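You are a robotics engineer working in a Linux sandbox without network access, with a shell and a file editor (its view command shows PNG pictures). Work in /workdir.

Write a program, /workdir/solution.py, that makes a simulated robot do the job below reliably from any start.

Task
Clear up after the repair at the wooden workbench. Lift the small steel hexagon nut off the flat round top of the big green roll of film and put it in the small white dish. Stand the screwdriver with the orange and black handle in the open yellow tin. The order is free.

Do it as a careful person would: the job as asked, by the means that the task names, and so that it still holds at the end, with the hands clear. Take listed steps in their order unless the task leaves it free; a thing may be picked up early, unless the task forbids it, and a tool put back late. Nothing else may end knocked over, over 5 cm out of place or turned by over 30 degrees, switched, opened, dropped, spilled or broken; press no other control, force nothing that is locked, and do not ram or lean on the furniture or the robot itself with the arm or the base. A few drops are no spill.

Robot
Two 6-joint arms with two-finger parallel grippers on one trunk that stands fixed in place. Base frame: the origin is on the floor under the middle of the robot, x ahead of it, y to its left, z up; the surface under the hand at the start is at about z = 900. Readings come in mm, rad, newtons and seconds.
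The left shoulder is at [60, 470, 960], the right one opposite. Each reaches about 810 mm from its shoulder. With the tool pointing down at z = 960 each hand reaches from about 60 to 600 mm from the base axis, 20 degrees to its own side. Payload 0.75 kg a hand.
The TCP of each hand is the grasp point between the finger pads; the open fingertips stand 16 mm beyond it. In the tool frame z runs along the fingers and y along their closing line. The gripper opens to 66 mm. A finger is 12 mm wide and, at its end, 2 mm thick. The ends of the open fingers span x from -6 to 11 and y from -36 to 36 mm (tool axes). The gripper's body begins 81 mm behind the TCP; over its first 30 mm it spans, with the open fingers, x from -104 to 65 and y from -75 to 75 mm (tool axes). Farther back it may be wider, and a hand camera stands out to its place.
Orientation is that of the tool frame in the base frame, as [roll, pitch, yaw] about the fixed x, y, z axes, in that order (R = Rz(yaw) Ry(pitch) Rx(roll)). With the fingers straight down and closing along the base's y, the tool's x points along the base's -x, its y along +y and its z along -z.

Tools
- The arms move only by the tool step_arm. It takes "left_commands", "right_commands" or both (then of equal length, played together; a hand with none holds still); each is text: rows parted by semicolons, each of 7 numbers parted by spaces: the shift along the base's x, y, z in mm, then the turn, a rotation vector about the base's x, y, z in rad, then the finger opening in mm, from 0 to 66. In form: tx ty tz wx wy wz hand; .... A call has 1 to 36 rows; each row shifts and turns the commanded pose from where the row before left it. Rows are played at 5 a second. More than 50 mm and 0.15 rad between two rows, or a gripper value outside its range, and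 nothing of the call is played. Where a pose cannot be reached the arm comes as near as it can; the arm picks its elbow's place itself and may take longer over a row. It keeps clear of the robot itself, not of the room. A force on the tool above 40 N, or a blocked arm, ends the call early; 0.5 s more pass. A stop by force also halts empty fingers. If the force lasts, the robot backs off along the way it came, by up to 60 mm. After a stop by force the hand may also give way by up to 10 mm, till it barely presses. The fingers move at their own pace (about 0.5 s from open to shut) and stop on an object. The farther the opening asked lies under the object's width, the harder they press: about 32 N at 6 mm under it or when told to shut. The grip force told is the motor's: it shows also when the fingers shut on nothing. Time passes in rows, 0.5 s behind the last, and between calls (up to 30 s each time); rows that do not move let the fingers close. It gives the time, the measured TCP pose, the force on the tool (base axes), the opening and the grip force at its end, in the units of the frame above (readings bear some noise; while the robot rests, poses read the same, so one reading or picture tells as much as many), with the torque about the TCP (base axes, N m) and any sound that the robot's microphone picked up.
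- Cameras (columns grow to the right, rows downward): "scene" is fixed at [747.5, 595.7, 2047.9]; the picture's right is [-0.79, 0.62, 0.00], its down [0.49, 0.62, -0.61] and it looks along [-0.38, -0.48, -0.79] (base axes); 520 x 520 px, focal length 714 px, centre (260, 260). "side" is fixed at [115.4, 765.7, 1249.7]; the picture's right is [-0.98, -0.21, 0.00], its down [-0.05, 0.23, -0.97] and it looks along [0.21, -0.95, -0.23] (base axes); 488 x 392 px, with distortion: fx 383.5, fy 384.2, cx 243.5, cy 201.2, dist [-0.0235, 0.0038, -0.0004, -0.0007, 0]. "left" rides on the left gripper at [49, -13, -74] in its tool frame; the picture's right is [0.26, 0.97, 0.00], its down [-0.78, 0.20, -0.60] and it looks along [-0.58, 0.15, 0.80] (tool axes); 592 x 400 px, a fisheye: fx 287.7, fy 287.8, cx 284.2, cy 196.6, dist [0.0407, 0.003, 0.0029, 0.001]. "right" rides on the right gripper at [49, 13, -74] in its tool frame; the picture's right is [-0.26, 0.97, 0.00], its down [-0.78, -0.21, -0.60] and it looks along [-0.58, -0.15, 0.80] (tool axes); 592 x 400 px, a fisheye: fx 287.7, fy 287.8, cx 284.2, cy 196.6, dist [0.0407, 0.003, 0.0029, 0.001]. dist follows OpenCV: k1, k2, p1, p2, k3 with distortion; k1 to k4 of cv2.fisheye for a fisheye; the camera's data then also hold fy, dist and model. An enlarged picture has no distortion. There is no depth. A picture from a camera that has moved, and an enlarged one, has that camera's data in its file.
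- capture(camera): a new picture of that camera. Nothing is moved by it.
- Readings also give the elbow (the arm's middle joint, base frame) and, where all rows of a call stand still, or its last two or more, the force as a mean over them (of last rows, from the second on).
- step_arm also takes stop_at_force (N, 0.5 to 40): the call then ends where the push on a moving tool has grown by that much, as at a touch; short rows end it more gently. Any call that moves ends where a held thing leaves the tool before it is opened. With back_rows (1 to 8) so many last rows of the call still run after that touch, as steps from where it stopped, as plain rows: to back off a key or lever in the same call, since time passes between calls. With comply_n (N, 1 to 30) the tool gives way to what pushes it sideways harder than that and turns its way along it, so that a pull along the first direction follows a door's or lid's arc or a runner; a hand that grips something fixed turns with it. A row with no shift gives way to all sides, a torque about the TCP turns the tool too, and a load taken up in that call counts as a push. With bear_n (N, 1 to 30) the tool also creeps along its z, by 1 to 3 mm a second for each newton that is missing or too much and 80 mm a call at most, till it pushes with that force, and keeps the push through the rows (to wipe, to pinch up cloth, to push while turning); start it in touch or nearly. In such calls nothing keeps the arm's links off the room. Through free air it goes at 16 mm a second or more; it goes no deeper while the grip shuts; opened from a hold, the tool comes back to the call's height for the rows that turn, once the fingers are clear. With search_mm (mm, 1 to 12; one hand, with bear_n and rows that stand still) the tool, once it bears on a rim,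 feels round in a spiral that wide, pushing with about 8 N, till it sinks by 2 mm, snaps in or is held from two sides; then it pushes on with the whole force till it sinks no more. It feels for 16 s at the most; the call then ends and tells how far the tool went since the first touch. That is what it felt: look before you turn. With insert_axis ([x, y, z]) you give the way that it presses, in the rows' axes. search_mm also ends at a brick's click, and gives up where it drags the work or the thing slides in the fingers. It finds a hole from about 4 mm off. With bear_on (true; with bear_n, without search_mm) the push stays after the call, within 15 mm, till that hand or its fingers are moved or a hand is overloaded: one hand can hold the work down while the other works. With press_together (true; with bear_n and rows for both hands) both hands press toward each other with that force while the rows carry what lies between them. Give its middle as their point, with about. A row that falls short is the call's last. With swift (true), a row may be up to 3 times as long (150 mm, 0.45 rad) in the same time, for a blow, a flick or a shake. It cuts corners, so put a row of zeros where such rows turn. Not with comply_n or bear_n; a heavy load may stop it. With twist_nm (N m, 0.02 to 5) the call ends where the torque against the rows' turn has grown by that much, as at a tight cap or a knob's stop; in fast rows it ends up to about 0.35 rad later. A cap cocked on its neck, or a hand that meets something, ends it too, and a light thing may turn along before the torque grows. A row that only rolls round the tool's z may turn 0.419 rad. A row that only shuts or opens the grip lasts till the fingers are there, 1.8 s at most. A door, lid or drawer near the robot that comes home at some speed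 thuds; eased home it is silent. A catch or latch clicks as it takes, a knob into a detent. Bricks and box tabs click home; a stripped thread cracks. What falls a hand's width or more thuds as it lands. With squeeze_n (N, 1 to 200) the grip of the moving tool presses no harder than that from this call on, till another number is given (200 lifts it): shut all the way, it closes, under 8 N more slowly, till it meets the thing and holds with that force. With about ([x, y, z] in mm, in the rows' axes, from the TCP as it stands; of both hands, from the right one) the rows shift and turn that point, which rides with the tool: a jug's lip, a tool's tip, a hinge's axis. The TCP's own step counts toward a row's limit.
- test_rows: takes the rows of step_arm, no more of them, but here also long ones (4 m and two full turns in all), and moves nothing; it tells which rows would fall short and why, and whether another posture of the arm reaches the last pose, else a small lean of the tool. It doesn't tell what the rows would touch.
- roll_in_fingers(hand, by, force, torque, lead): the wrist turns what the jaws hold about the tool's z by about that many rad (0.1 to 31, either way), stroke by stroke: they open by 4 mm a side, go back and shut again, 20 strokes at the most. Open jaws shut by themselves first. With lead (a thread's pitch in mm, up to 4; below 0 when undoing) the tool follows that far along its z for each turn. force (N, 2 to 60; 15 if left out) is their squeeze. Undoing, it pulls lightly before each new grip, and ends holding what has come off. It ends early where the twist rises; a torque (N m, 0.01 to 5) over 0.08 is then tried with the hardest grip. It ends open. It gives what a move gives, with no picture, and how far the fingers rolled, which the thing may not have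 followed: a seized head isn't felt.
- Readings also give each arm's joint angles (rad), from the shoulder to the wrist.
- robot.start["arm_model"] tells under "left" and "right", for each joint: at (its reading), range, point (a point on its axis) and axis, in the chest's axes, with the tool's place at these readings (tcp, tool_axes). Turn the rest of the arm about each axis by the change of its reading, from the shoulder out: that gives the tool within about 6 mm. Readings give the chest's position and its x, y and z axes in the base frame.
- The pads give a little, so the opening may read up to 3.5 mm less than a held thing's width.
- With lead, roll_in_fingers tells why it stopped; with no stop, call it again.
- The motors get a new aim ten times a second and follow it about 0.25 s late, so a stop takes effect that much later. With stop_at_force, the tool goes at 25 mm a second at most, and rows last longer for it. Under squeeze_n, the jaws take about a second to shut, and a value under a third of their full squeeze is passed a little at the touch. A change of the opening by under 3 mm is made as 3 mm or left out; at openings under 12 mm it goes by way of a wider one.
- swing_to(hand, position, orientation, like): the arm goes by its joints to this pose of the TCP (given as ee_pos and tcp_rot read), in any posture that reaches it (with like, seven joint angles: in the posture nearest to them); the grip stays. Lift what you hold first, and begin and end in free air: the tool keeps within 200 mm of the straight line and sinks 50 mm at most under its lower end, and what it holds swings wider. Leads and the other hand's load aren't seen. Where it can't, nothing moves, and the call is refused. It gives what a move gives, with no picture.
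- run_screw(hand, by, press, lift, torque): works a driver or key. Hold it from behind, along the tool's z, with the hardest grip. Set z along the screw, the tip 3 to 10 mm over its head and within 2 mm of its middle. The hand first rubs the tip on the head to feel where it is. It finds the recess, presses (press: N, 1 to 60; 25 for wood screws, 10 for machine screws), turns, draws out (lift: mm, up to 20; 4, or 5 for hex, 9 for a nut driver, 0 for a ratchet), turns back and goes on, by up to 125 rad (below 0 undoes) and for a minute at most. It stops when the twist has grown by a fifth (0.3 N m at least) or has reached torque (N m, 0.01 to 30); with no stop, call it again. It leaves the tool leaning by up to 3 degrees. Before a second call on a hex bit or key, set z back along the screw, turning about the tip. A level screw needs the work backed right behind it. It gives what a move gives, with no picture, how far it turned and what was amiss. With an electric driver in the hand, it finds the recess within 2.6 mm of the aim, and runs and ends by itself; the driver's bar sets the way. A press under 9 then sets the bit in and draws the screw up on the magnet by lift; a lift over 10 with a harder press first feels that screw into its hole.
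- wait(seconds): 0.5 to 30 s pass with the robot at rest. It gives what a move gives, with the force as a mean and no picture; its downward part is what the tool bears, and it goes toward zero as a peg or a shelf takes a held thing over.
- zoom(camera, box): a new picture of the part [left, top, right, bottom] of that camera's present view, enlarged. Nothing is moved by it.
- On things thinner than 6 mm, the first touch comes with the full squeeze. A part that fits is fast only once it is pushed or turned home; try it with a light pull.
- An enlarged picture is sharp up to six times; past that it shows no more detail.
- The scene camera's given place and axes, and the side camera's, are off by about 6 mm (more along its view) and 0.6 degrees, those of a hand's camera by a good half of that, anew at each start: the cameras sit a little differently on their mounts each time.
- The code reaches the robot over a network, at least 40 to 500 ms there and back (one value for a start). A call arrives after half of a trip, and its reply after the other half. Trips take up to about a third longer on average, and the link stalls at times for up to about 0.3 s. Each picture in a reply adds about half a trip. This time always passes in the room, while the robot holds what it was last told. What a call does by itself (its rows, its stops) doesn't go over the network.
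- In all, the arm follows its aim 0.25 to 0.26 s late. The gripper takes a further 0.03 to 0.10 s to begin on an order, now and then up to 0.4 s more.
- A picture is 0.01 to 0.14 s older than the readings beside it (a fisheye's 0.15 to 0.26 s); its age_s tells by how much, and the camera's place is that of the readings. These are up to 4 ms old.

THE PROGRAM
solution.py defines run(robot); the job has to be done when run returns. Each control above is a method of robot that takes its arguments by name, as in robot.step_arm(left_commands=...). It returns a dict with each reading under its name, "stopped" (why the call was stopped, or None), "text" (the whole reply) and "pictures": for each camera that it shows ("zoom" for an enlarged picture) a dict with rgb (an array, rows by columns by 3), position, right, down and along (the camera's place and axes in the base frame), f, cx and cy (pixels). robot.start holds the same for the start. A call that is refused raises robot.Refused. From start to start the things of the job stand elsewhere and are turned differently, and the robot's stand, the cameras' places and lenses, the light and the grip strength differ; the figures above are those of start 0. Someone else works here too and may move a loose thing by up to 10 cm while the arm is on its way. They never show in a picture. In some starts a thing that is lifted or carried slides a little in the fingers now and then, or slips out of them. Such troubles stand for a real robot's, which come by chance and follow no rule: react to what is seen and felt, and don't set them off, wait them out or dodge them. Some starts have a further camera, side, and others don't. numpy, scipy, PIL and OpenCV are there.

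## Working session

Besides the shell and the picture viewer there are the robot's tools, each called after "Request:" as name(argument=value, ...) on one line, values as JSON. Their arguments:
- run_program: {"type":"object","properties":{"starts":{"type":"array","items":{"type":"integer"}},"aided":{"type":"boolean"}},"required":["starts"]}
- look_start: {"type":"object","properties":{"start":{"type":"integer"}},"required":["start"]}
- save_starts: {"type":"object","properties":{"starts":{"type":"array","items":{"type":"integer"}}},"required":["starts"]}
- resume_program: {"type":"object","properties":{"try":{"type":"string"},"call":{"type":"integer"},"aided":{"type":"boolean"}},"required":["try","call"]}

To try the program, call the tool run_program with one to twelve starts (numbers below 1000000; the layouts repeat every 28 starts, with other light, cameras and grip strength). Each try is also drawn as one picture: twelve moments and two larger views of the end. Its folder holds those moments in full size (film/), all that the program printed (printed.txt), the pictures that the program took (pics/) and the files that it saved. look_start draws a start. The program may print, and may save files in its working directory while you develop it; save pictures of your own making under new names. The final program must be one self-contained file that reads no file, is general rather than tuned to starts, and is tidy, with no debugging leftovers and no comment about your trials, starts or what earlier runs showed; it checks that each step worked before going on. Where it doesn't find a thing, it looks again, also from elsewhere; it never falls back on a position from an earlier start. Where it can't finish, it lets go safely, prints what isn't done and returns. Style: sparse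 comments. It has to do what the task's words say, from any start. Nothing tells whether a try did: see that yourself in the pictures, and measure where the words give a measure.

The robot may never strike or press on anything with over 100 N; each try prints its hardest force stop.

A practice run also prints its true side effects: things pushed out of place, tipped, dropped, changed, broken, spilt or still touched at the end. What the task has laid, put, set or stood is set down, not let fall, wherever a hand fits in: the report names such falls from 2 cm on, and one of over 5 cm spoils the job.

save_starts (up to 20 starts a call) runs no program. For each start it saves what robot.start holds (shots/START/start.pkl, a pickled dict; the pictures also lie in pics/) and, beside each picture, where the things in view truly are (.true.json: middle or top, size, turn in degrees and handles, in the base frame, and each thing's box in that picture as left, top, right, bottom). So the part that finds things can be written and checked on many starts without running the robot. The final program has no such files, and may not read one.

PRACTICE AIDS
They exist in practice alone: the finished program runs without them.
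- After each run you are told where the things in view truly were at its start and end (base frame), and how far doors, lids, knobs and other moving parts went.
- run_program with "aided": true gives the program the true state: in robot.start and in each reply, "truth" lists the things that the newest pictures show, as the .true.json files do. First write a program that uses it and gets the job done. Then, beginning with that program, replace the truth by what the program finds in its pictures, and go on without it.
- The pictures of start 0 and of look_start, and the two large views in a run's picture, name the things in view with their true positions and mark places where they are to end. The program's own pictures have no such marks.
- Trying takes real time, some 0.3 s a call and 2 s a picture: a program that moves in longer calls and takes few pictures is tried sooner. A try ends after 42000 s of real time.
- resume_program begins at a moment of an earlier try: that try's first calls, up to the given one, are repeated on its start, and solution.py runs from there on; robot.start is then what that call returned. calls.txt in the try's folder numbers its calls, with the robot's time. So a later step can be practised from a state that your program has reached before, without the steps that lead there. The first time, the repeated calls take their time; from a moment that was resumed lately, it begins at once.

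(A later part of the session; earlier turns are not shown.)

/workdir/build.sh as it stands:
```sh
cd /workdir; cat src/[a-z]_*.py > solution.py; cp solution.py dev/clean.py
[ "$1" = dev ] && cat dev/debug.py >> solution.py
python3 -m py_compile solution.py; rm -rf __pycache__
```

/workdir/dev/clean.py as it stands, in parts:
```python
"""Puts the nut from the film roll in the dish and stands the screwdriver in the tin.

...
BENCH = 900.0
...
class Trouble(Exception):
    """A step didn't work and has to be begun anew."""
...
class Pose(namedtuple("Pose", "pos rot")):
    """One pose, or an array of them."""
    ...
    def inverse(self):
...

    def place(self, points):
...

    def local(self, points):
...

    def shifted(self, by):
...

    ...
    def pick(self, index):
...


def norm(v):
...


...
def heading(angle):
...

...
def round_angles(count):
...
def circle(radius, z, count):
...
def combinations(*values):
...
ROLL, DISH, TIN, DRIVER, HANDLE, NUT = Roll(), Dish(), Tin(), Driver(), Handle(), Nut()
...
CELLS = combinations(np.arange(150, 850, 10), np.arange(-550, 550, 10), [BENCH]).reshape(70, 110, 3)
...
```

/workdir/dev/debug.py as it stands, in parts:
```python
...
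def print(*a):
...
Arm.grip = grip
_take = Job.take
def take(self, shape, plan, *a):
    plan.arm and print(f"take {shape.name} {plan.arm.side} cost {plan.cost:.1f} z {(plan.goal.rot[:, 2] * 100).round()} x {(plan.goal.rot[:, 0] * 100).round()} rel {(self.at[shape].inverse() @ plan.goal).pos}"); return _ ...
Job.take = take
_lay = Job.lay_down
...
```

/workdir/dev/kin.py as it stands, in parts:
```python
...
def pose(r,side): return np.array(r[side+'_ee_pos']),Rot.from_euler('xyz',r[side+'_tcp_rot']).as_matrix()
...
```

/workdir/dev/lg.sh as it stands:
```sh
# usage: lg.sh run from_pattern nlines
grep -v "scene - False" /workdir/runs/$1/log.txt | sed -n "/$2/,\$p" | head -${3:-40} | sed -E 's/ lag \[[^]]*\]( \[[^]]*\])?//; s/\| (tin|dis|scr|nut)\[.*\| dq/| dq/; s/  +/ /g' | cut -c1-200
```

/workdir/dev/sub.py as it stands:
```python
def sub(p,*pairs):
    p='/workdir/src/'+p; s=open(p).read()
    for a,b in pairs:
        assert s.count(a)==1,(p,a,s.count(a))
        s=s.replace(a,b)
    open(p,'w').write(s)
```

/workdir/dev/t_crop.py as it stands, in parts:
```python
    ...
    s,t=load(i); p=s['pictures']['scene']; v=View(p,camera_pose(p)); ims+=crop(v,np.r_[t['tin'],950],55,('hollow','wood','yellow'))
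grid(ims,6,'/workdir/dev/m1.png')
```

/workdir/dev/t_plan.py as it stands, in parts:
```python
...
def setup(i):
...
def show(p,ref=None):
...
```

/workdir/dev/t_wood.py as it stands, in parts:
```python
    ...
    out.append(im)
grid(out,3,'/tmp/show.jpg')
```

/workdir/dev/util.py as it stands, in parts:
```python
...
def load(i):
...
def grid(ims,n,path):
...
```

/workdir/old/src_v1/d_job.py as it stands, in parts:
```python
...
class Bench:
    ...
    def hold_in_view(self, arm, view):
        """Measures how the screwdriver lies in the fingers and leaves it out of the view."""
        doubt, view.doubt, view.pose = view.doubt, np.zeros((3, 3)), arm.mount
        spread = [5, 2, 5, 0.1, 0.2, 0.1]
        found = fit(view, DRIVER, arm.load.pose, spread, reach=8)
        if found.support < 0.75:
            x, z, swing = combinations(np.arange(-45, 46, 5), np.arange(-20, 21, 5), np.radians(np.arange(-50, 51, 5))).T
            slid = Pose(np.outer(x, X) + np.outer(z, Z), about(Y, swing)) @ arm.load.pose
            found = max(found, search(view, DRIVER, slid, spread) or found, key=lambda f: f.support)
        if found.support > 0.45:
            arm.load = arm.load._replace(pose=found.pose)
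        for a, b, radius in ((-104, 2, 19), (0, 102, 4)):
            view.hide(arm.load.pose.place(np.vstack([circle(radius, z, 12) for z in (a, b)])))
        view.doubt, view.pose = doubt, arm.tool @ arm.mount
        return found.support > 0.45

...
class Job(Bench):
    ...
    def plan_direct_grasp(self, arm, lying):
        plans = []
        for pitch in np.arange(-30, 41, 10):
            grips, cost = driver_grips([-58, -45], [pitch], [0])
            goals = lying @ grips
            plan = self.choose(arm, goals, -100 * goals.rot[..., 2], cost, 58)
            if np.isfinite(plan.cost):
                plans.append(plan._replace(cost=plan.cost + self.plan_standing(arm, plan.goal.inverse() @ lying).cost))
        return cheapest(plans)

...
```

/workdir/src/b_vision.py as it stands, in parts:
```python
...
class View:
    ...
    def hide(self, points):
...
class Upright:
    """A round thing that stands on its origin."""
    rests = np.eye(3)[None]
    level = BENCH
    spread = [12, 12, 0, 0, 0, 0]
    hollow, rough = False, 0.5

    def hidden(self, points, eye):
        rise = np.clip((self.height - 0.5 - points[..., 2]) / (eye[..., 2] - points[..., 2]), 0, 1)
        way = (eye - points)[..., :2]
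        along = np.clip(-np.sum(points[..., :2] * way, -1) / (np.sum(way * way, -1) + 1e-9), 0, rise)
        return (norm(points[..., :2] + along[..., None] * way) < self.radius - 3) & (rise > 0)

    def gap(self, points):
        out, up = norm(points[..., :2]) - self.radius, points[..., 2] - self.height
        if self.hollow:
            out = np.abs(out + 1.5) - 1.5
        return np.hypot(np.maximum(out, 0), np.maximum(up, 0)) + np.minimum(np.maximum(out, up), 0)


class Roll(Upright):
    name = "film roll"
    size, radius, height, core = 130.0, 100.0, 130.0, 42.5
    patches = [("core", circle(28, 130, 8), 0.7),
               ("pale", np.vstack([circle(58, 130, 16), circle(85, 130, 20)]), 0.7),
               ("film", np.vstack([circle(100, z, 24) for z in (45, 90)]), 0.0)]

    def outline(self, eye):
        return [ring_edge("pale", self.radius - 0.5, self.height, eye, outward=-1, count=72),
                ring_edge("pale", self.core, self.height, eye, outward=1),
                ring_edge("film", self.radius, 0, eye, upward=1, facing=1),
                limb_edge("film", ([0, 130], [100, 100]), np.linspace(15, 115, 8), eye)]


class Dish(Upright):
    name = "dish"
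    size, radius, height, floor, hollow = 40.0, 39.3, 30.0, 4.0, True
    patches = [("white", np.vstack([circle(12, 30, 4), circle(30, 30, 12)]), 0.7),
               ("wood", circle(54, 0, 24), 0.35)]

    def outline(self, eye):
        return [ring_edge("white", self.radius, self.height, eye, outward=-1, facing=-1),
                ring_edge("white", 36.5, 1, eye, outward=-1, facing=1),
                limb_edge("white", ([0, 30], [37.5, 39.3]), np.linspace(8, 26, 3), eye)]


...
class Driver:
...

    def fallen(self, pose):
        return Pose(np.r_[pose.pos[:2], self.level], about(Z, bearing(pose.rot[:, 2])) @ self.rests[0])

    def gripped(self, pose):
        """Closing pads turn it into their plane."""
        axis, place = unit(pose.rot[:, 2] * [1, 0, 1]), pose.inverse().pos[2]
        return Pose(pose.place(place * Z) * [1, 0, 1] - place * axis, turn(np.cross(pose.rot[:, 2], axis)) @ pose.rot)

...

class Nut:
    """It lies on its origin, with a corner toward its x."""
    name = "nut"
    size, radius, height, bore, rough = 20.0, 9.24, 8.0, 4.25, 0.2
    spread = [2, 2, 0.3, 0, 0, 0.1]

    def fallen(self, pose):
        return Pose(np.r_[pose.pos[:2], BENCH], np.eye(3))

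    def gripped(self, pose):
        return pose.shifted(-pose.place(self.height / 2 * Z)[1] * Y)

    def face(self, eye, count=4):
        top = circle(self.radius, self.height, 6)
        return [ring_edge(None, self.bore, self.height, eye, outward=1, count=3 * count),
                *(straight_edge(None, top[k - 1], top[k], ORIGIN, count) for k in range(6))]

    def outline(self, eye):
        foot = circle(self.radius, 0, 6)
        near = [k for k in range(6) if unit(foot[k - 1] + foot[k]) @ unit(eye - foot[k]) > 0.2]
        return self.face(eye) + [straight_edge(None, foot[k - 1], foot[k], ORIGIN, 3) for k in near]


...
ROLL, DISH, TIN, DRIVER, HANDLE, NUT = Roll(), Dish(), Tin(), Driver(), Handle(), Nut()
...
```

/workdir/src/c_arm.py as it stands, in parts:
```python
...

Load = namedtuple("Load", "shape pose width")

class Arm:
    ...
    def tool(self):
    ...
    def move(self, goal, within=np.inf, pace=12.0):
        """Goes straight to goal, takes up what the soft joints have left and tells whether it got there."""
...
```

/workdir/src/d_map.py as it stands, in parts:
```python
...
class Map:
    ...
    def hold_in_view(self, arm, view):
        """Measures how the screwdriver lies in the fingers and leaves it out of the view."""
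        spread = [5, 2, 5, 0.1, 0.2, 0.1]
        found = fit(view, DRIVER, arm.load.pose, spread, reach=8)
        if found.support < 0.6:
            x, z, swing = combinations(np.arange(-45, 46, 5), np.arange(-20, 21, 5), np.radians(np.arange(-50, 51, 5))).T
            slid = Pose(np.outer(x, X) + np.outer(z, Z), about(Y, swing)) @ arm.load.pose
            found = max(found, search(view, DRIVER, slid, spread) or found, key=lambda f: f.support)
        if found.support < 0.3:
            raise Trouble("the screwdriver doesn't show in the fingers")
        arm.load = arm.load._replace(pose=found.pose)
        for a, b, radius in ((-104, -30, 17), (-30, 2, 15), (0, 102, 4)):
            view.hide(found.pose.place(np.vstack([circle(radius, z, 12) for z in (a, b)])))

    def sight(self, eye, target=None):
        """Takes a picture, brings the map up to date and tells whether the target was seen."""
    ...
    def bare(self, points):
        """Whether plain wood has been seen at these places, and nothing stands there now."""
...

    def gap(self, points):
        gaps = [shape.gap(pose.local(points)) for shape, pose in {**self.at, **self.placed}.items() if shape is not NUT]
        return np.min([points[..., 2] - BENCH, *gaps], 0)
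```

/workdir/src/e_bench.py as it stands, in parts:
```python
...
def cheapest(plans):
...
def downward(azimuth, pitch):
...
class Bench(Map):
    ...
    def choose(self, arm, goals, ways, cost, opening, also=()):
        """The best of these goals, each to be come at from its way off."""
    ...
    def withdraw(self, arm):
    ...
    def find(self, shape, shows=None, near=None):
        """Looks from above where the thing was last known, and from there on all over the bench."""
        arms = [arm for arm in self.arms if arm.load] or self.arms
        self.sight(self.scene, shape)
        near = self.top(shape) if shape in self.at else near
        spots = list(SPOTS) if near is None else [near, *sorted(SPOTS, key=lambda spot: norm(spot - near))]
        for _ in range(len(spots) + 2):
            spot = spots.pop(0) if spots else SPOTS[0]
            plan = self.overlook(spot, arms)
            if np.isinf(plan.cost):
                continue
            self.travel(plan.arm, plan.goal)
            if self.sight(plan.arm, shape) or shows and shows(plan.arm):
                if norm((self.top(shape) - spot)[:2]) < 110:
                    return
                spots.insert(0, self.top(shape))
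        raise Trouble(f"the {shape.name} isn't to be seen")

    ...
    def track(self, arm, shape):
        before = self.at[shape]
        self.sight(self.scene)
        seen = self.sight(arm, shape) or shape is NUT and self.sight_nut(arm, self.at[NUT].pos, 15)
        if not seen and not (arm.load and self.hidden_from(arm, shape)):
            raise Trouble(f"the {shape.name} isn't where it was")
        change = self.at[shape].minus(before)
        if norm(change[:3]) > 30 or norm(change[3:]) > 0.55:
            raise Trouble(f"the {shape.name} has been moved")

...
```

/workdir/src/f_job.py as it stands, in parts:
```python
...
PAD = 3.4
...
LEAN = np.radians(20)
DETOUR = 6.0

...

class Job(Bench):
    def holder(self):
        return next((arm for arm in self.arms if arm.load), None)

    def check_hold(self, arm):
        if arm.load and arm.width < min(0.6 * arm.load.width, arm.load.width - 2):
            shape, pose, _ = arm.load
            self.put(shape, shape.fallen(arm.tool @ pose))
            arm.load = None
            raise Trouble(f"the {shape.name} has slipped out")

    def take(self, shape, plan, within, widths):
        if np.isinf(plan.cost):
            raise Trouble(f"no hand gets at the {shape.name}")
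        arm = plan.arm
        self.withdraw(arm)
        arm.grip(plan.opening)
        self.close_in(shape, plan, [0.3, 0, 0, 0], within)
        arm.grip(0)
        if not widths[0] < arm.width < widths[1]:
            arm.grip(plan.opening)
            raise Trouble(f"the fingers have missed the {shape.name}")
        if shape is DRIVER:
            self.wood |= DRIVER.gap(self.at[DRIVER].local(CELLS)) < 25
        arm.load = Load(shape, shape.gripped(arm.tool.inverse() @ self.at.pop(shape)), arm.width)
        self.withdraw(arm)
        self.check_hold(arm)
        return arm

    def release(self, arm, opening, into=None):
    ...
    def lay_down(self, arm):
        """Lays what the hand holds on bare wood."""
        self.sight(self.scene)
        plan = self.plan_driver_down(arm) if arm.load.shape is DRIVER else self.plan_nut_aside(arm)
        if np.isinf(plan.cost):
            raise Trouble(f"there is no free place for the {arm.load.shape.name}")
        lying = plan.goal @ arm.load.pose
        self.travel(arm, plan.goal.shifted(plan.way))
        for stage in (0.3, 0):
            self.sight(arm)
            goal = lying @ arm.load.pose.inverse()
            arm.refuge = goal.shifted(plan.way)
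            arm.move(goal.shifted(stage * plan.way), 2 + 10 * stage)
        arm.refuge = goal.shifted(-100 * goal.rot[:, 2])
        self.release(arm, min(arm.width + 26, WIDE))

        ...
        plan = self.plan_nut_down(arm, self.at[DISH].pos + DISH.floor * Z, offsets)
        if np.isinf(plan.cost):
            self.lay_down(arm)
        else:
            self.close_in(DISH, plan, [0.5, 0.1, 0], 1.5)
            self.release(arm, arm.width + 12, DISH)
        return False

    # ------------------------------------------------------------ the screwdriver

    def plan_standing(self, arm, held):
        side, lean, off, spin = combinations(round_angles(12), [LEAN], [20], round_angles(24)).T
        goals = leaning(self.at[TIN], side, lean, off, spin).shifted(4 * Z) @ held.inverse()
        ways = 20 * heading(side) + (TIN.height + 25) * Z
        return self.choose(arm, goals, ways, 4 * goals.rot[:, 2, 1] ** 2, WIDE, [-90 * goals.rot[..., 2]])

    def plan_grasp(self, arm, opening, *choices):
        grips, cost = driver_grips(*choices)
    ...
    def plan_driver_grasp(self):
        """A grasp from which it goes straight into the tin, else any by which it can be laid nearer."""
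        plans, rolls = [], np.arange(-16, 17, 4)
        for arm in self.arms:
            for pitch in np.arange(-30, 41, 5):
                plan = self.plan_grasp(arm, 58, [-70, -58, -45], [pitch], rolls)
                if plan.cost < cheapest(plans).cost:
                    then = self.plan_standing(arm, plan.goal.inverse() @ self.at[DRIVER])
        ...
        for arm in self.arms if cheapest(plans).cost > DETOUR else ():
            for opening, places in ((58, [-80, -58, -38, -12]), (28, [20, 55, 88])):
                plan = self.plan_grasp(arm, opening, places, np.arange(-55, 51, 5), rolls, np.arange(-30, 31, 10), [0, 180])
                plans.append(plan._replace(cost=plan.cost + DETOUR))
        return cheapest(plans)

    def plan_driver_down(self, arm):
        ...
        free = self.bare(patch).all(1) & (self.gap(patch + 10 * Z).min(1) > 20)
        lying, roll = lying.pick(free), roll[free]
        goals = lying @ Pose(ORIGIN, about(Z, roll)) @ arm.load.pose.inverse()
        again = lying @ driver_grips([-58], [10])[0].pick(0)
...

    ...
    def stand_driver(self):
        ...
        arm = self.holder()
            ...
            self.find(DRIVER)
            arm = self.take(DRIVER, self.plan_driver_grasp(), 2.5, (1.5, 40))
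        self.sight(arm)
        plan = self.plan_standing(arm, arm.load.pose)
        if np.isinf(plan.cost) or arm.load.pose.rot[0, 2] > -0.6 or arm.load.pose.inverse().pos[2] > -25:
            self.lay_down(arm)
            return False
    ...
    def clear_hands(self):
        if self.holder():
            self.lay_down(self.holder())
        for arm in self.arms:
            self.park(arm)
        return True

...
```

```bash
cd /workdir && cp -r src old/src_before_tin && cd dev && cat > /tmp/p.py <<'EOF'
import sys; sys.path.insert(0,'/workdir/dev')
from sub import sub
sub('b_vision.py',
 ('''    hollow, rough = False, 0.5

''','''    hollow, rough = True, 0.5

    def fallen(self, pose):
        return Pose(np.r_[pose.pos[:2], BENCH], np.eye(3))

    def gripped(self, pose):
        return pose

'''),
 ('size, radius, height, core = 130.0, 100.0, 130.0, 42.5','size, radius, height, core, hollow = 130.0, 100.0, 130.0, 42.5, False'),
 ('size, radius, height, floor, hollow = 40.0, 39.3, 30.0, 4.0, True','size, radius, height, floor = 40.0, 39.3, 30.0, 4.0'),
 ('''class Nut:
''','''class Nut(Upright):
'''),
 ('''    def fallen(self, pose):
        return Pose(np.r_[pose.pos[:2], BENCH], np.eye(3))

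    def gripped(self, pose):
        return pose.shifted''','''    def gripped(self, pose):
        return pose.shifted'''))
sub('c_arm.py',
 ('''Load = namedtuple("Load", "shape pose width")''','''# pose: in the tool frame. seen: whether the last look confirmed it. source: the plan by which it was taken.
Load = namedtuple("Load", "shape pose width seen source")'''))
sub('d_map.py',
 ('''        if found.support < 0.3:
            raise Trouble("the screwdriver doesn't show in the fingers")
        arm.load = arm.load._replace(pose=found.pose)
''','''        seen = found.support > 0.3
        arm.load = arm.load._replace(pose=found.pose if seen else arm.load.pose, seen=seen)
'''),
 ('view.hide(found.pose.place(np.vstack(','view.hide(arm.load.pose.place(np.vstack('))
sub('e_bench.py',
 ('''        if not seen and not (arm.load''','''        if arm.load and not arm.load.seen:
            raise Trouble(f"the {arm.load.shape.name} doesn't show in the fingers")
        if not seen and not (arm.load'''))
sub('f_job.py',
 ('DETOUR = 6.0','DETOUR, AWKWARD = 6.0, 17.0'),
 ('''class Job(Bench):
''','''class Job(Bench):
    tin_home = None

'''),
 ('''            shape, pose, _ = arm.load
            self.put''','''            shape, pose = arm.load[:2]
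            self.put'''),
 ('''    def take(self, shape, plan, within, widths):''','''    def seize(self, shape, plan, within, widths):'''),
 ('''        arm.load = Load(shape, shape.gripped(arm.tool.inverse() @ self.at.pop(shape)), arm.width)
        self.withdraw(arm)
''','''        held = shape.gripped(arm.tool.inverse() @ self.at.pop(shape))
        arm.load = Load(shape, held, arm.width, True, plan._replace(goal=arm.tool))
        return arm

    def take(self, shape, plan, within, widths):
        arm = self.seize(shape, plan, within, widths)
        self.withdraw(arm)
'''),
 ('''        shape, pose, _ = arm.load
        if into''','''        shape, pose = arm.load[:2]
        if into'''),
 ('''        """Lays what the hand holds on bare wood."""''','''        """Lays what the hand holds on bare wood, or else back where it lay."""'''),
 ('''        if np.isinf(plan.cost):
            raise Trouble(f"there is no free place for the {arm.load.shape.name}")
''','''        plan = plan if np.isfinite(plan.cost) else arm.load.source
'''),
 ('''            for opening, places in ((58, [-80, -58, -38, -12]), (28, [20, 55, 88])):
                plan = self.plan_grasp(arm, opening, places, np.arange(-55, 51, 5), rolls, np.arange(-30, 31, 10), [0, 180])
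''','''            for opening, places, most in ((58, [-80, -58, -38, -12], 16), (28, [20, 50], 24)):
                rolls, skews = np.arange(-most, most + 1, 4), np.arange(-30, 31, 15)
                plan = self.plan_grasp(arm, opening, places, np.arange(-55, 51, 5), rolls, skews, [0, 180])
'''),
 ('''        plans, rolls = [], np.arange(-16, 17, 4)
''','''        plans = []
'''),
 ('[pitch], rolls)','[pitch], np.arange(-16, 17, 4))'),
 ('''        lying, roll = lying.pick(free), roll[free]
''','''        if self.tin_home:
            free &= norm(patch - self.tin_home.pos).min(1) > 80
        lying, roll = lying.pick(free), roll[free]
'''),
 ('''    # ------------------------------------------------------------ the screwdriver
''','''    # ------------------------------------------------------------ the tin, where it is in the way

    def plan_rim_grasp(self, by):
        side, quarter, pitch = combinations(round_angles(16), [-1, 1], np.radians(np.arange(-30, 31, 10))).T
        rot = downward(side + quarter * np.pi / 2, pitch)
        wall = self.at[TIN].pos + (TIN.radius - 1) * heading(side) + (TIN.height - 18) * Z
        goals = Pose(wall - rot @ [PAD, 0, 16], rot)
        return cheapest(self.choose(arm, goals, -70 * rot[..., 2], 6 * pitch ** 2, 28, [by + 12 * Z]) for arm in self.arms)

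    def carry_tin(self, to):
        plan = self.plan_rim_grasp(to.pos - self.at[TIN].pos)
        arm = self.seize(TIN, plan, 2.5, (-1, 8))
        start, by = arm.tool, (to.pos - (arm.tool @ arm.load.pose).pos) * [1, 1, 0]
        try:
            for shift in (12 * Z, by + 12 * Z, by):
                arm.move(start.shifted(shift), 3)
        finally:
            arm.refuge = arm.tool.shifted(plan.way)
            self.release(arm, plan.opening)

    def grasp_cost_with_tin_at(self, pose):
        real, self.at[TIN] = self.at[TIN], pose
        cost = self.plan_driver_grasp().cost
        self.at[TIN] = real
        return cost

    def set_tin_aside(self, cost):
        """Does so if that makes the screwdriver much easier to take than cost says, and tells whether it did."""
        home = self.at[TIN]
        free = [home.shifted(by) for by in circle(110, 0, 12) if self.bare(home.pos + by + circle(52, 0, 12)).all()]
        costs = [self.grasp_cost_with_tin_at(pose) + self.plan_rim_grasp(pose.pos - home.pos).cost / 3 for pose in free]
        if min(costs, default=np.inf) >= cost - 3:
            return False
        self.tin_home = home
        self.carry_tin(free[np.argmin(costs)])
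        return True

    def put_tin_back(self):
        for _ in range(3):
            self.find(TIN)
            if norm(self.at[TIN].pos - self.tin_home.pos) < 15:
                self.tin_home = None
                return
            if self.gap(self.tin_home.pos + 15 * Z + circle(30, 0, 8)).min() < 12 < norm(self.at[TIN].pos - self.tin_home.pos) - 80:
                break
            self.carry_tin(self.tin_home)
        raise Trouble("the tin isn't back in its place")

    # ------------------------------------------------------------ the screwdriver
'''),
 ('''            arm = self.take(DRIVER, self.plan_driver_grasp(), 2.5, (1.5, 40))
        self.sight(arm)
        plan = self.plan_standing(arm, arm.load.pose)
        if np.isinf(plan.cost) or arm.load.pose.rot[0, 2] > -0.6 or arm.load.pose.inverse().pos[2] > -25:
''','''            if self.tin_home and self.grasp_cost_with_tin_at(self.tin_home) < AWKWARD:
                self.put_tin_back()
                return False
            plan = self.plan_driver_grasp()
            if plan.cost > AWKWARD and not self.tin_home and self.set_tin_aside(plan.cost):
                return False
            arm = self.take(DRIVER, plan, 2.5, (1.5, 40))
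        self.sight(arm)
        plan = self.plan_standing(arm, arm.load.pose)
        by_handle = arm.load.seen and arm.load.pose.rot[0, 2] < -0.6 and arm.load.pose.inverse().pos[2] < -25
        if self.tin_home or np.isinf(plan.cost) or not by_handle:
'''),
 ('''            self.lay_down(self.holder())
''','''            self.lay_down(self.holder())
        if self.tin_home:
            self.put_tin_back()
'''))
EOF
python3 /tmp/p.py && sed -i 's/_take = Job.take/_take = Job.seize/; s/^Job.take = take/Job.seize = take/' debug.py && cd .. && sh build.sh dev && cd dev && cat > t_aside.py <<'EOF'
from t_plan import *
j,t=setup(8); j.wood[:]=True
home=j.at[TIN]
print(show(j.plan_driver_grasp(),j.at[DRIVER]))
for by in circle(110,0,12):
    if j.bare(home.pos+by+circle(52,0,12)).all():
        t0=time.time(); print(by.round(), '%.1f'%j.grasp_cost_with_tin_at(home.shifted(by)), show(j.plan_rim_grasp(by)), time.time()-t0)
EOF
python3 t_aside.py; python3 t_plan.py | cut -c1-70 | sed -n '1p;8,12p;21,22p;26p'
```

```text
NONE
[  0. 110.   0.] 12.7 r  3.1 tilt  20 q [ 67.  13.  72. -41.] 0.17358851432800293
[-55.  95.   0.] 12.7 r  0.9 tilt  20 q [65. -1. 68.  4.] 0.1699211597442627
[-95.  55.   0.] 12.7 r  0.9 tilt  20 q [65. -1. 68.  4.] 0.1706244945526123
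[-110.    0.    0.] 12.7 r  0.9 tilt  20 q [65. -1. 68.  4.] 0.1705484390258789
[-95. -55.   0.] 12.7 r  0.9 tilt  20 q [65. -1. 68.  4.] 0.17284369468688965
[-55. -95.   0.] 12.8 r  0.9 tilt  20 q [65. -1. 68.  4.] 0.1738452911376953
[  -0. -110.    0.] 13.5 r  0.9 tilt  20 q [65. -1. 68.  4.] 0.19530391693115234
[ 55. -95.   0.] 14.3 r  0.9 tilt  20 q [65. -1. 68.  4.] 0.26007699966430664
0 r  4.3 tilt  22 q [  37.   -8.   71. -111.] s -39 b -15 58 x [-0.97 
7 l  3.0 tilt  38 q [ 49.  37.  70. -47.] s -62 b 35 58 x [-0.82 -0.  Traceback (most recent call last):
  File "/workdir/dev/t_plan.py", line 15, in <module>
    j,t=setup(i); t0=time.time(); g=j.plan_driver_grasp(); h=g.goal.inverse()@j.at[DRIVER]
                                                             ^^^^^^^^^^^^^^
AttributeError: 'NoneType' object has no attribute 'inverse'
```

```bash
cd /workdir/dev && cat > /tmp/p.py <<'EOF'
import sys; sys.path.insert(0,'/workdir/dev')
from sub import sub
sub('d_map.py',
 ('''    def gap(self, points):
        gaps = [shape.gap(pose.local(points)) for shape, pose in {**self.at, **self.placed}.items() if shape is not NUT]
''','''    def gap(self, points, ignored=None):
        things = {**self.at, **self.placed}
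        gaps = [shape.gap(pose.local(points)) for shape, pose in things.items() if shape not in (NUT, ignored)]
'''))
sub('f_job.py',
 ('''            if self.gap(self.tin_home.pos + 15 * Z + circle(30, 0, 8)).min() < 12 < norm(self.at[TIN].pos - self.tin_home.pos) - 80:
''','''            if self.gap(self.tin_home.place(circle(32, 15, 16)), TIN).min() < 10:
'''))
EOF
python3 /tmp/p.py && cd .. && sh build.sh dev
```

```text
(no output)
```

Request:
run_program(starts=[36,64,92], aided=true)

```text
start 36: the program ran to its end; ended at 614 s after 445 calls; force stops 0; side effects: none; picture: runs/022_start36/film.png
truly, at the start (base frame, mm): nut middle [594.0, 130.0, 1034.0], turned -90.0 degrees; oven dish top [499.0, 167.0, 904.0], turned 167.0 degrees; cross screwdriver middle [665.0, -94.0, 915.0], turned -99.0 degrees; tea tin middle [548.0, -187.0, 952.0], turned 74.0 degrees
truly, at the end (base frame, mm): nut middle [496.0, 170.0, 908.0], turned 1.0 degrees; oven dish top [499.0, 167.0, 904.0], turned 167.0 degrees; cross screwdriver middle [688.0, -91.0, 915.0], turned -93.0 degrees; tea tin middle [546.0, -190.0, 952.0], turned 75.0 degrees; hex key middle [559.0, -350.0, 902.0], turned -70.0 degrees; scrubbing brush middle [517.0, -750.0, 942.0], turned 0.0 degrees; rubber mallet middle [559.0, -500.0, 929.0], turned 0.0 degrees; drying dish middle [499.0, 167.0, 915.0], turned 167.0 degrees
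Trying again: the nut isn't where it was
Done: the nut is in the dish
Trying again: the right arm can't go straight there
Trying again: the screwdriver isn't where it was
Not done: the screwdriver stands in the tin
cpu 24 clock 613.7

start 64: the program ran to its end; ended at 519 s after 431 calls; force stops 0; side effects: none; picture: runs/022_start64/film.png
truly, at the start (base frame, mm): nut middle [594.0, 130.0, 1034.0], turned -90.0 degrees; oven dish top [499.0, 167.0, 904.0], turned 167.0 degrees; cross screwdriver middle [665.0, -94.0, 915.0], turned -99.0 degrees; tea tin middle [548.0, -187.0, 952.0], turned 74.0 degrees
truly, at the end (base frame, mm): nut middle [495.0, 167.0, 908.0], turned 5.0 degrees; oven dish top [499.0, 167.0, 904.0], turned 167.0 degrees; cross screwdriver middle [695.0, -97.0, 915.0], turned -98.0 degrees; tea tin middle [544.0, -191.0, 952.0], turned 76.0 degrees; hex key middle [559.0, -350.0, 902.0], turned -70.0 degrees; scrubbing brush middle [517.0, -750.0, 942.0], turned 0.0 degrees; rubber mallet middle [559.0, -500.0, 929.0], turned 0.0 degrees; drying dish middle [499.0, 167.0, 915.0], turned 167.0 degrees
Trying again: the nut isn't where it was
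Done: the nut is in the dish
Trying again: the right arm can't go straight there
Trying again: the right arm can't go straight there
Not done: the screwdriver stands in the tin
cpu 23 clock 519.0

start 92: the program ran to its end; ended at 292 s after 259 calls; force stops 0; side effects: none; picture: runs/022_start92/film.png
truly, at the start (base frame, mm): nut middle [594.0, 130.0, 1034.0], turned -90.0 degrees; oven dish top [499.0, 167.0, 904.0], turned 167.0 degrees; cross screwdriver middle [665.0, -94.0, 915.0], turned -99.0 degrees; tea tin middle [548.0, -187.0, 952.0], turned 74.0 degrees; hex key middle [559.0, -350.0, 902.0], turned -70.0 degrees; scrubbing brush middle [517.0, -750.0, 942.0], turned 0.0 degrees; rubber mallet middle [559.0, -500.0, 929.0], turned 0.0 degrees; drying dish middle [499.0, 167.0, 915.0], turned 167.0 degrees
truly, at the end (base frame, mm): nut middle [501.0, 158.0, 908.0], turned -59.0 degrees; oven dish top [499.0, 167.0, 904.0], turned 167.0 degrees; cross screwdriver middle [542.0, -220.0, 990.0], turned 91.0 degrees; tea tin middle [542.0, -200.0, 952.0], turned 62.0 degrees; hex key middle [559.0, -350.0, 902.0], turned -70.0 degrees; scrubbing brush middle [517.0, -750.0, 942.0], turned 0.0 degrees; rubber mallet middle [559.0, -500.0, 929.0], turned 0.0 degrees; drying dish middle [499.0, 167.0, 915.0], turned 167.0 degrees
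Trying again: the nut isn't where it was
Done: the nut is in the dish
   STOP stopped in row 7 (right hand): the held thing left the tool; the commanded pose is now the measured one | ['left_contact_force: [2.7, -0.7, 5.0]', 'left_grip_force: 0.1', 'right_contact_force: [7.3, 2.5, 3.0]', 'right_grip_force: 20.7']
Trying again: the right arm was stopped: stopped in row 7 (right hand): the held thing left the tool; the commanded pose is now the measured one
Trying again: the right arm can't go straight there
Done: the screwdriver stands in the tin
cpu 15 clock 292.4
```

```bash
cd /workdir; sh dev/lg.sh 022_start36 "take tin" 90 | grep -v "tin True\|standing F\|scene" | cut -c1-170
```

```text
take tin right cost 1.0 z [ 32. -13. -94.] x [-87. 36. -34.] rel [-17.7 -36. 103.2]
[91.5] grip 28 -> 28.1
[96.5] swing right to [ 36. 27. 53. -18. 91. 58.] left [ 0.6 -1.3 2.9] w 28.1
[99.4] move by [ 16.6 -6.9 -46.8] x1 left [-2.2 4.6 3.2] w 28.1
[102.2] move by [ 8.6 -7.3 -22.4] x1 left [-0.5 -0.4 0.6] w 28.1
[104.6] grip 0 -> 3.1
[107.0] move by [ 0. 0. 12.] x2 left [ 0.7 -0.7 1.2] w 3.1
[111.2] move by [-59. 94.1 -1.2] x2 left [0.9 0.8 0.5] w 3.1
[112.3] move by [ -0.9 -0.8 -12.5] x1 left [0. 0.8 2.3] w 3.1
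[114.2] grip 28 -> 28.1
[116.2] move by [-21.8 9.4 65.5] x1 left [ 1.3 2.9 -2.4] w 28.1
[118.4] grip 66 -> 66.0
[123.9] swing right to [ 34. 17. 53. 12. 85. 156.] left [-0. 0.5 1.6] w 66.0
[127.1] swing right to [ 16. 28. 54. 31. 68. 132.] left [-2.1 1. 1.6] w 66.0
[127.1] #39 right screwdriver True | fing 1.00/1.00 film 0.97/0.21 tin 0.93/0.49 dish 0.80/1.00 scre 0.93/1.00 | dq [-0.5 -0.5 0.1 1.2 -1.8 -1.2] tcp [ 598.2 -215.1 1102.
take screwdriver right cost 12.8 z [ 37. 45. -81.] x [-3. 88. 48.] rel [-6.2 -1.2 55.9]
[129.4] grip 28 -> 28.1
[131.6] swing right to [ 21. 36. 56. 19. 60. 110.] left [ 0.5 -3. 1.7] w 28.1
[131.6] #41 right screwdriver True | tin 0.76/0.27 scre 1.00/0.37 | dq [-0.5 -0.6 0.2 1.2 -1.7 -1.2] tcp [ 623.2 -197.7 1004.3]
[134.9] move by [ 26.1 34.7 -59.1] x1 left [-0.2 -0.8 -5.5] w 28.1
[134.9] #43 right screwdriver True | scre 0.86/0.35 | dq [-0.5 -0.5 0.1 1.2 -1.6 -1.2] tcp [ 649.3 -163.9 939.3]
[143.6] move by [ 11.5 14.8 -18.3] x6 left [ 1.6 -0.2 2.9] w 27.8
[143.6] #45 right screwdriver True | scre 0.95/0.38 | dq [-0.5 -0.5 -0. 1.2 -1.6 -1.2] tcp [ 662.5 -148.9 924. ]
[145.9] grip 0 -> 5.0
[148.5] move by [-37.9 -46. 78.8] x1 left [ 2.7 4.3 -7.1] w 5.0
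[148.5] #46 right - False | scre 1.00/0.20 tin 0.73/0.24 | dq [-0.5 -0.5 0. 1.3 -1.5 -1.2] tcp [ 626.7 -189.8 994.9]
 load s [-12.2 -4.5 55. ] axis [-90. 0. -44.] err [ 5.9 0.8 -0.1]
lay down
[151.0] swing right to [ 21. 36. 56. 19. 59. 110.] left [-0.2 1.6 0.7] w 5.0
[151.0] #48 right - False | scre 1.00/0.20 tin 0.80/0.28 | dq [-0.5 -0.5 -0.1 1.3 -1.5 -1.2] tcp [ 624.8 -191.8 1005.2]
 load s [-14.5 -5. 54.9] axis [-91. 0. -42.] err [ 5.2 1.1 -0.6]
[155.2] move by [ 25.6 30.2 -55.7] x2 left [1.2 0.1 0.2] w 5.0
[155.2] #49 right - False | scre 1.00/0.20 tin 1.00/0.09 | dq [-0.5 -0.5 -0.1 1.3 -1.5 -1.2] tcp [ 651.7 -161.5 949.8]
 load s [-16.4 -5.5 54. ] axis [-92. -0. -39.] err [6.8 0.8 0.2]
[159.8] move by [ 9.6 14.4 -22.5] x3 left [-0.2 1.4 1.2] w 5.0
[162.0] grip 31 -> 31.2
[164.6] move by [-37.5 -42. 84.6] x1 left [ 1.3 1.6 -1.8] w 31.2
[166.4] grip 66 -> 66.0
[169.7] swing right to [ 34. 15. 56. 12. 84. 156.] left [ 1.4 -1.4 2.6] w 66.0
[172.9] swing right to [ 16. 27. 56. 31. 67. 132.] left [-3. -0.9 0.7] w 66.0
[172.9] #53 right screwdriver True | film 0.96/0.15 tin 0.90/0.53 dish 0.80/1.00 scre 0.89/1.00 | dq [-0.5 -0.5 0. 1.1 -1.7 -1.2] tcp [ 594.7 -215.7 1099.5]
take screwdriver right cost 12.9 z [ 41. 45. -79.] x [-9. 88. 46.] rel [-6.5 -1.4 55.9]
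[175.2] grip 28 -> 28.1
[177.4] swing right to [ 22. 33. 62. 19. 54. 106.] left [-0.1 -2.7 3.2] w 28.1
[177.4] #55 right screwdriver True | tin 0.74/0.26 scre 0.93/0.38 | dq [-0.4 -0.5 0.1 1.1 -1.7 -1.2] tcp [ 616.3 -194.4 1004.1]
[180.7] move by [ 29.4 33.5 -58.7] x1 left [-2.3 0.4 -5.7] w 28.1
[180.7] #57 right screwdriver True | scre 0.83/0.35 | dq [-0.5 -0.5 0.1 1.1 -1.7 -1.2] tcp [ 643.7 -161. 939.6]
[189.4] move by [ 14.7 13.9 -18. ] x6 left [ 2.9 -0.7 3.1] w 28.1
[189.4] #59 right screwdriver True | scre 0.95/0.38 | dq [-0.5 -0.5 0.1 1.1 -1.7 -1.2] tcp [ 661.3 -147.8 925. ]
[191.7] grip 0 -> 5.0
[194.2] move by [-43.4 -45.3 77.1] x1 left [ 0.2 3. -6.7] w 5.3
[194.2] #60 right - False | scre 0.96/0.25 tin 0.70/0.23 | dq [-0.5 -0.5 0.1 1.2 -1.6 -1.2] tcp [ 617.4 -188.9 993.9]
 load s [-10.2 -4.6 57.2] axis [-85. 1. -52.] err [ 8.1 1. -0.3]
lay down
[196.8] swing right to [ 22. 33. 62. 19. 54. 106.] left [-2.7 0. -4.6] w 5.3
[196.8] #62 right - False | scre 0.96/0.25 tin 0.70/0.23 | dq [-0.5 -0.6 0.1 1.2 -1.6 -1.2] tcp [ 616.7 -191.9 998. ]
 load s [-13. -5.4 57.8] axis [-86. 0. -51.] err [ 8.3 1.6 -2.6]
[200.8] move by [ 30.8 31.2 -48.2] x2 left [ 0.6 -0.2 1.4] w 5.3
[200.8] #63 right - False | scre 1.00/0.23 | dq [-0.5 -0.6 0.1 1.2 -1.6 -1.2] tcp [ 648.2 -161. 951.2]
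 load s [-15.9 -7.2 56.7] axis [-88. 1. -47.] err [ 9.6 0.9 -1.6]
[204.0] move by [ 10.1 15.1 -22.2] x2 left [0.7 0. 0.7] w 5.3
[206.7] grip 31 -> 31.2
[209.6] move by [-43.3 -39.9 83.8] x1 left [0.7 4.1 1.1] w 31.2
[211.8] grip 66 -> 66.0
[215.2] swing right to [ 34. 15. 56. 12. 84. 156.] left [ 3.9 -0.8 2.1] w 66.0
[218.4] swing right to [ 16. 30. 51. 31. 69. 133.] left [ 0.2 -2.2 -0.4] w 66.0
[218.4] #67 right screwdriver True | film 0.97/0.24 tin 0.88/0.43 dish 0.80/1.00 scre 0.93/1.00 | dq [-0.6 -0.6 0. 1.1 -1.6 -1.4] tcp [ 608.6 -218.9 1100.3]
take screwdriver right cost 13.0 z [ 44. 42. -79.] x [-3. 89. 46.] rel [-6.5 -1.4 55.9]
[220.7] grip 28 -> 28.1
[222.9] swing right to [ 23. 33. 61. 15. 53. 112.] left [-0.4 -1.2 4.4] w 28.1
[222.9] #69 right screwdriver True | tin 0.95/0.23 scre 1.00/0.39 | dq [-0.5 -0.7 0.1 1.2 -1.6 -1.3] tcp [ 620.8 -191.2 1005. ]
[226.2] move by [ 31.8 30.8 -59.6] x1 left [-4.5 -0.9 -5.9] w 28.1
[226.2] #71 right screwdriver True | scre 0.71/0.34 | dq [-0.5 -0.6 0.1 1.2 -1.6 -1.3] tcp [ 648.2 -161.4 939.1]
[234.9] move by [ 17.5 13.7 -17.4] x6 left [ 2.8 -1. 4. ] w 28.1
[234.9] #73 right screwdriver True | scre 0.90/0.38 | dq [-0.5 -0.6 -0. 1.2 -1.5 -1.3] tcp [ 668.4 -148.5 925.6]
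```

```bash
cd /workdir && sh dev/lg.sh 022_start92 "take tin" 200 | grep "take\|lay down\|Trying\|STOP\|load s\|grip 0\|MOVED" | cut -c1-170 | head -40; echo; sh dev/lg.sh 022_start64 "take tin" 200 | grep "take\|lay down\|Trying\|STOP\|load s\|grip 0\|MOVED" | cut -c1-170 | head -20
```

```text
take tin right cost 0.7 z [ 7. 16. -98.] x [38. 91. 17.] rel [-39.3 9.7 102.2]
[88.4] grip 0 -> 2.2
take screwdriver right cost 12.4 z [ 38. 46. -81.] x [-3. 88. 48.] rel [-6. -1.2 55.9]
[117.4] grip 0 -> 5.1
 STOP stopped in row 7 (right hand): the held thing left the tool; the commanded pose is now the measured one | ['left_contact_force: [2.7, -0.7, 5.0]', 'left_grip_force:
Trying again: the right arm was stopped: stopped in row 7 (right hand): the held thing left the tool; the commanded pose is now the measured one
take screwdriver right cost 11.9 z [ 39. 47. -79.] x [-14. 88. 46.] rel [-6.4 -1.4 25.9]
[143.1] grip 0 -> 5.1
 load s [-13.1 -4.9 25.3] axis [-90. -1. -43.] err [ 8.6 4.6 -2.5]
lay down
 load s [-15. -6. 24.3] axis [-92. -1. -38.] err [ 6.5 3.1 -5.2]
 load s [-16.7 -6.2 23.8] axis [-94. -2. -34.] err [ 6.9 4. -4.3]
take tin right cost 0.2 z [ 0. -0. -100.] x [-38. 92. -0.] rel [-35.6 -18.5 103. ]
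[178.3] grip 0 -> 1.9
Trying again: the right arm can't go straight there
take screwdriver left cost 6.2 z [ 12. -22. -97.] x [-47. 85. -25.] rel [ -6.7 0. -56.3]
[220.3] grip 0 -> 32.1
 load s [ -5.9 0.1 -56.5] axis [-96. 2. 28.] err [ 4.6 3.7 -5. ]
lay down
 load s [ -4.7 0. -56.2] axis [-96. 2. 29.] err [ 3.9 3.7 -1.9]
 load s [ -4.6 0. -56.2] axis [-96. 2. 29.] err [ 3.9 2.6 -2.2]
take screwdriver right cost 3.0 z [ 48. 9. -87.] x [-81. 43. -40.] rel [-12.2 -3.2 -59.6]
[267.1] grip 0 -> 31.9
 load s [-10.1 -2.9 -58.4] axis [-89. -1. 46.] err [ 4.5 3.9 -3.5]
 load s [-11.3 -2.6 -59.2] axis [-85. -0. 53.] err [6.5 6.1 3.2]
 load s [-11.1 -2.5 -59.1] axis [-84. 0. 53.] err [7.1 6.6 3.2]
 load s [-11.1 -2.6 -58.5] axis [-87. 1. 50.] err [7.3 6.2 3.1]
 load s [-11.2 -2.3 -58.5] axis [-87. 0. 50.] err [7.4 6.1 3.7]

take tin right cost 1.0 z [ 32. -13. -94.] x [-87. 36. -34.] rel [-17.6 -36. 103.2]
[98.8] grip 0 -> 3.4
take screwdriver right cost 12.8 z [ 43. 45. -78.] x [-6. 88. 47.] rel [-7.2 -1.4 55.9]
[135.4] grip 0 -> 5.0
 load s [-11.5 -5. 52.1] axis [-90. -1. -44.] err [5.4 1.4 0. ]
lay down
 load s [-13.9 -6. 51.3] axis [-91. -1. -41.] err [ 6.1 0.8 -0.4]
 load s [-16.6 -6.7 50. ] axis [-93. -2. -36.] err [ 6.3 0. -0.5]
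take screwdriver right cost 13.0 z [ 43. 44. -79.] x [-6. 89. 46.] rel [-6.5 -1.4 55.9]
[172.6] grip 0 -> 5.0
 load s [-10.3 -4.6 54.5] axis [-89. 0. -45.] err [ 6.4 1.8 -0.2]
lay down
 load s [-13.6 -5.9 53.9] axis [-91. 0. -41.] err [ 6. 1.9 -0.9]
 load s [-15.4 -6.4 52.9] axis [-93. -1. -37.] err [ 6.7 0.9 -1.2]
take screwdriver right cost 13.3 z [ 43. 44. -79.] x [-6. 89. 46.] rel [-6.5 -1.4 55.9]
[211.0] grip 0 -> 5.0
 load s [-10.8 -4.8 53.8] axis [-90. 0. -44.] err [ 7. 1.2 -0.4]
lay down
 load s [-12.9 -5.5 53.2] axis [-91. -0. -41.] err [7.3 1.5 0.7]
 load s [-14.3 -5.6 52.3] axis [-92. -1. -39.] err [7.7 0.8 0.7]
```

```bash
cd /workdir/dev && cat > t_woodmap.py <<'EOF'
from vis import *
out=[]
for r in sys.argv[1:]:
    w=cv2.imread(f'../runs/{r}/wood.png',0); L=pickle.load(open(f'../runs/{r}/log.pkl','rb'))
    im=cv2.cvtColor(cv2.resize(w//2+40,None,fx=7,fy=7,interpolation=0),cv2.COLOR_GRAY2BGR)
    P=lambda p: tuple(((np.array(p)[:2]-CELLS[0,0,:2])*.7+3.5).astype(int)[::-1].tolist())
    e=[e for e in L if e['load'] and e['load'][0]=='screwdriver'][0]
    for n,(p,R) in e['at'].items():
        rad={'film roll':100,'tin':41,'dish':39}.get(n,9); cv2.circle(im,P(p),int(rad*.7),(0,0,255),1)
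    for n,t in e['truth'].items():
        p=t.get('centre') or t['top']; cv2.putText(im,n[:8],P(p),0,.4,(0,255,0))
    for x in range(200,850,100): cv2.putText(im,str(x),P((x,-545)),0,.4,(0,255,255))
    for y in range(-500,550,100): cv2.putText(im,str(y),P((170,y)),0,.4,(0,255,255))
    out.append(im)
grid(out,2,'/tmp/show.jpg')
EOF
python3 t_woodmap.py 022_start36 022_start92
```

```text
(no output)
```

View /tmp/show.jpg

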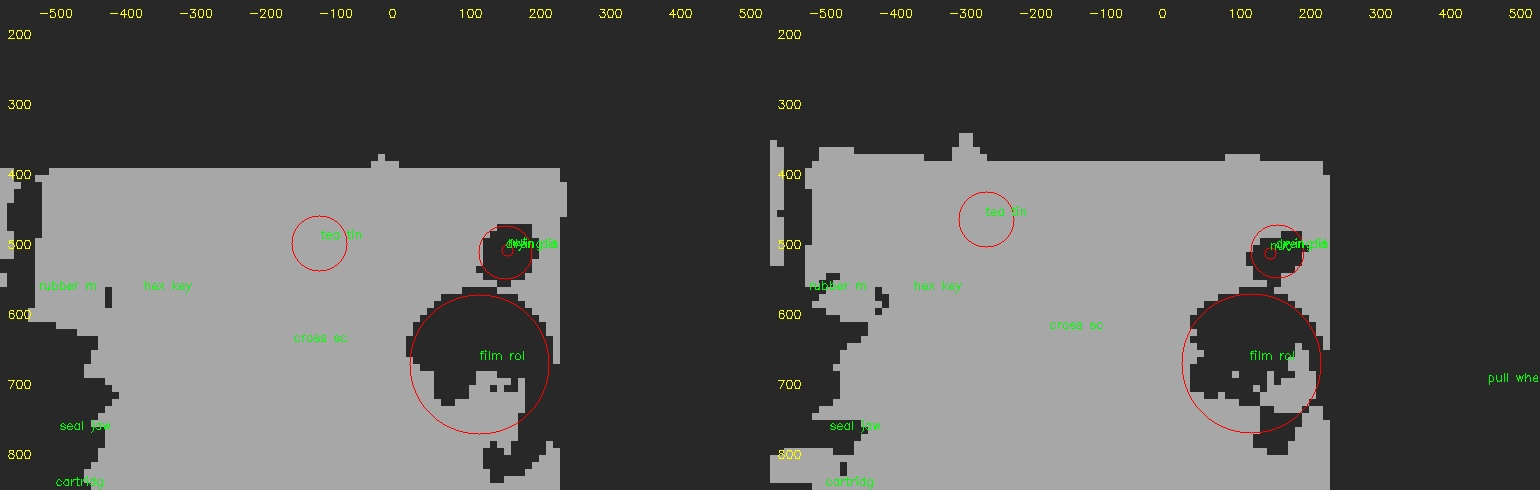

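```bash
cd /workdir && for r in 022_start92 022_start36 022_start64; do grep -B7 -A6 "can't go straight" runs/$r/log.txt | grep -v "scene\|standing" | sed -E 's/\| (tin|dis|scr|nut)\[.*\| dq/| dq/; s/  +/ /g' | cut -c1-190 | head -14; echo; done
```

```text
[176.8] #71 right tin True | tin 0.98/0.79 | dq [-0.1 0.3 -1. 1.4 -0.8 -0.8] tcp [ 423.9 -263.5 1002.6]
[178.3] grip 0 -> 1.9
[180.4] move by [ 0. 0. 12.] x2 left [ 0.4 -0.1 0.1] lag [-1. 10. 4. 5. 2. -4.] [-1. 13. -2. 5. 8. -6.] w 1.9
[184.2] move by [87.9 53.9 -0.1] x2 left [0.4 0.1 0.8] lag [-2. 9. -9. 4. 9. -7.] [ -4. 12. -17. 8. 13. -7.] w 1.9
[185.1] move by [ -0.4 -0.1 -12.8] x1 left [ 0.2 -0.1 -0.7] lag [ -3. 34. -23. 6. 19. -4.] [ -3. 34. -23. 6. 19. -4.] w 1.9
[187.2] grip 28 -> 27.8
Trying again: the right arm can't go straight there
[188.3] grip 66 -> 65.9
[191.5] swing right to [ 18. 17. 54. 18. 88. 142.] left [1.6 2.9 2.8] lag [ 8. 46. -31. -9. 20. 9.] w 65.9
[191.5] #73 right tin True | dish 0.92/0.22 scre 0.77/1.00 tin 0.94/1.00 | dq [-0.2 -0. -1. 1.4 -1.2 -0.7] tcp [ 516.1 -248.1 1167.5]

[512.1] swing right to [17. 39. 53. 29. 58. 96.] left [-0.2 -1.6 0.7] lag [ -4. 45. 6. -13. 1. -0.] w 5.0
[512.1] #160 right - False | scre 1.00/0.23 tin 0.69/0.17 | dq [-0.6 -0. -0.9 1.2 -1. -1.3] tcp [ 649. -207.1 999.3]
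 load s [-16.2 -6.8 55.9] axis [-87. 0. -49.] err [ 7.3 0.7 -2.1]
[515.1] move by [ 25.5 39.9 -49.6] x1 left [-1.4 0. 4.3] lag [-4. 8. 9. -7. 8. -4.] [-4. 8. 9. -7. 8. -4.] w 5.0
[515.1] #161 right - False | scre 0.88/0.23 | dq [-0.6 -0. -0.9 1.2 -1. -1.3] tcp [ 673.1 -167.2 953.9]
 load s [-18.1 -6.9 54.2] axis [-89. -2. -45.] err [ 7.6 0.4 -1.3]
Trying again: the right arm can't go straight there
[517.7] move by [-25.1 -36.8 49.9] x1 left [ 2.5 3.9 -3. ] lag [-0. 51. -6. -5. 1. 3.] [-0. 51. -6. -5. 1. 3.] w 5.0
[517.7] #162 right - False | scre 1.00/0.24 tin 0.80/0.17 | dq [-0.6 -0. -0.9 1.2 -1. -1.2] tcp [ 650.6 -200.1 1001.1]
 load s [-19.2 -7.7 54.6] axis [-90. -0. -45.] err [ 7.9 0.4 -2. ]
lay down
[520.4] swing right to [17. 39. 53. 29. 58. 96.] left [-2.5 -1.3 -1.1] lag [ 1. 48. -3. -19. 14. 11.] w 5.0

[447.7] swing right to [18. 38. 57. 27. 54. 99.] left [-1.6 -1. -1.4] lag [ 1. 42. 18. -2. -2. -7.] w 5.0
[447.7] #160 right - False | scre 0.88/0.49 tin 0.69/0.17 | dq [-0.6 0.3 -1.5 1.3 -0.4 -1.3] tcp [ 647.9 -202.9 997. ]
 load s [ 1.9 -1.5 57.3] axis [-50. 4. -86.] err [5.6 0.1 4.7]
[451.5] move by [ 29.5 36.5 -49.6] x2 left [ 0.5 -0.7 0.6] lag [ -2. -2. 31. -12. -3. 5.] [ -2. -6. 38. -11. -11. 8.] w 5.0
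[451.5] #161 right - False | scre 0.83/0.40 | dq [-0.6 0.3 -1.5 1.3 -0.4 -1.3] tcp [ 677.9 -167. 948. ]
 load s [-4.3 -3.2 57.8] axis [-62. 1. -78.] err [6.4 0.7 1.1]
Trying again: the right arm can't go straight there
[454.1] move by [-30.3 -34. 57.6] x1 left [ 3.4 2.6 -5.2] lag [ -2. 41. 24. -2. -19. -4.] [ -2. 41. 24. -2. -19. -4.] w 5.0
[454.1] #162 right - False | scre 0.84/0.49 tin 0.85/0.14 | dq [-0.6 0.3 -1.5 1.3 -0.4 -1.3] tcp [ 651. -198.4 1000.3]
 load s [-1.5 -2.5 58.2] axis [-55. 3. -84.] err [ 5.9 -1.1 2.1]
lay down
[456.4] swing right to [ 18. 38. 57. 27. 54. 100.] left [-2.9 3.3 -0.8] lag [ 5. 42. 19. -11. -7. 4.] w 5.0
[456.4] #164 right - False | scre 0.86/0.49 tin 1.00/0.18 | dq [-0.7 0.2 -1.6 1.3 -0.3 -1.2] tcp [ 647.1 -199.1 998.8]
 load s [-2.8 -2.8 58.5] axis [-56. 3. -83.] err [ 6.2 -0.5 2.9]
```

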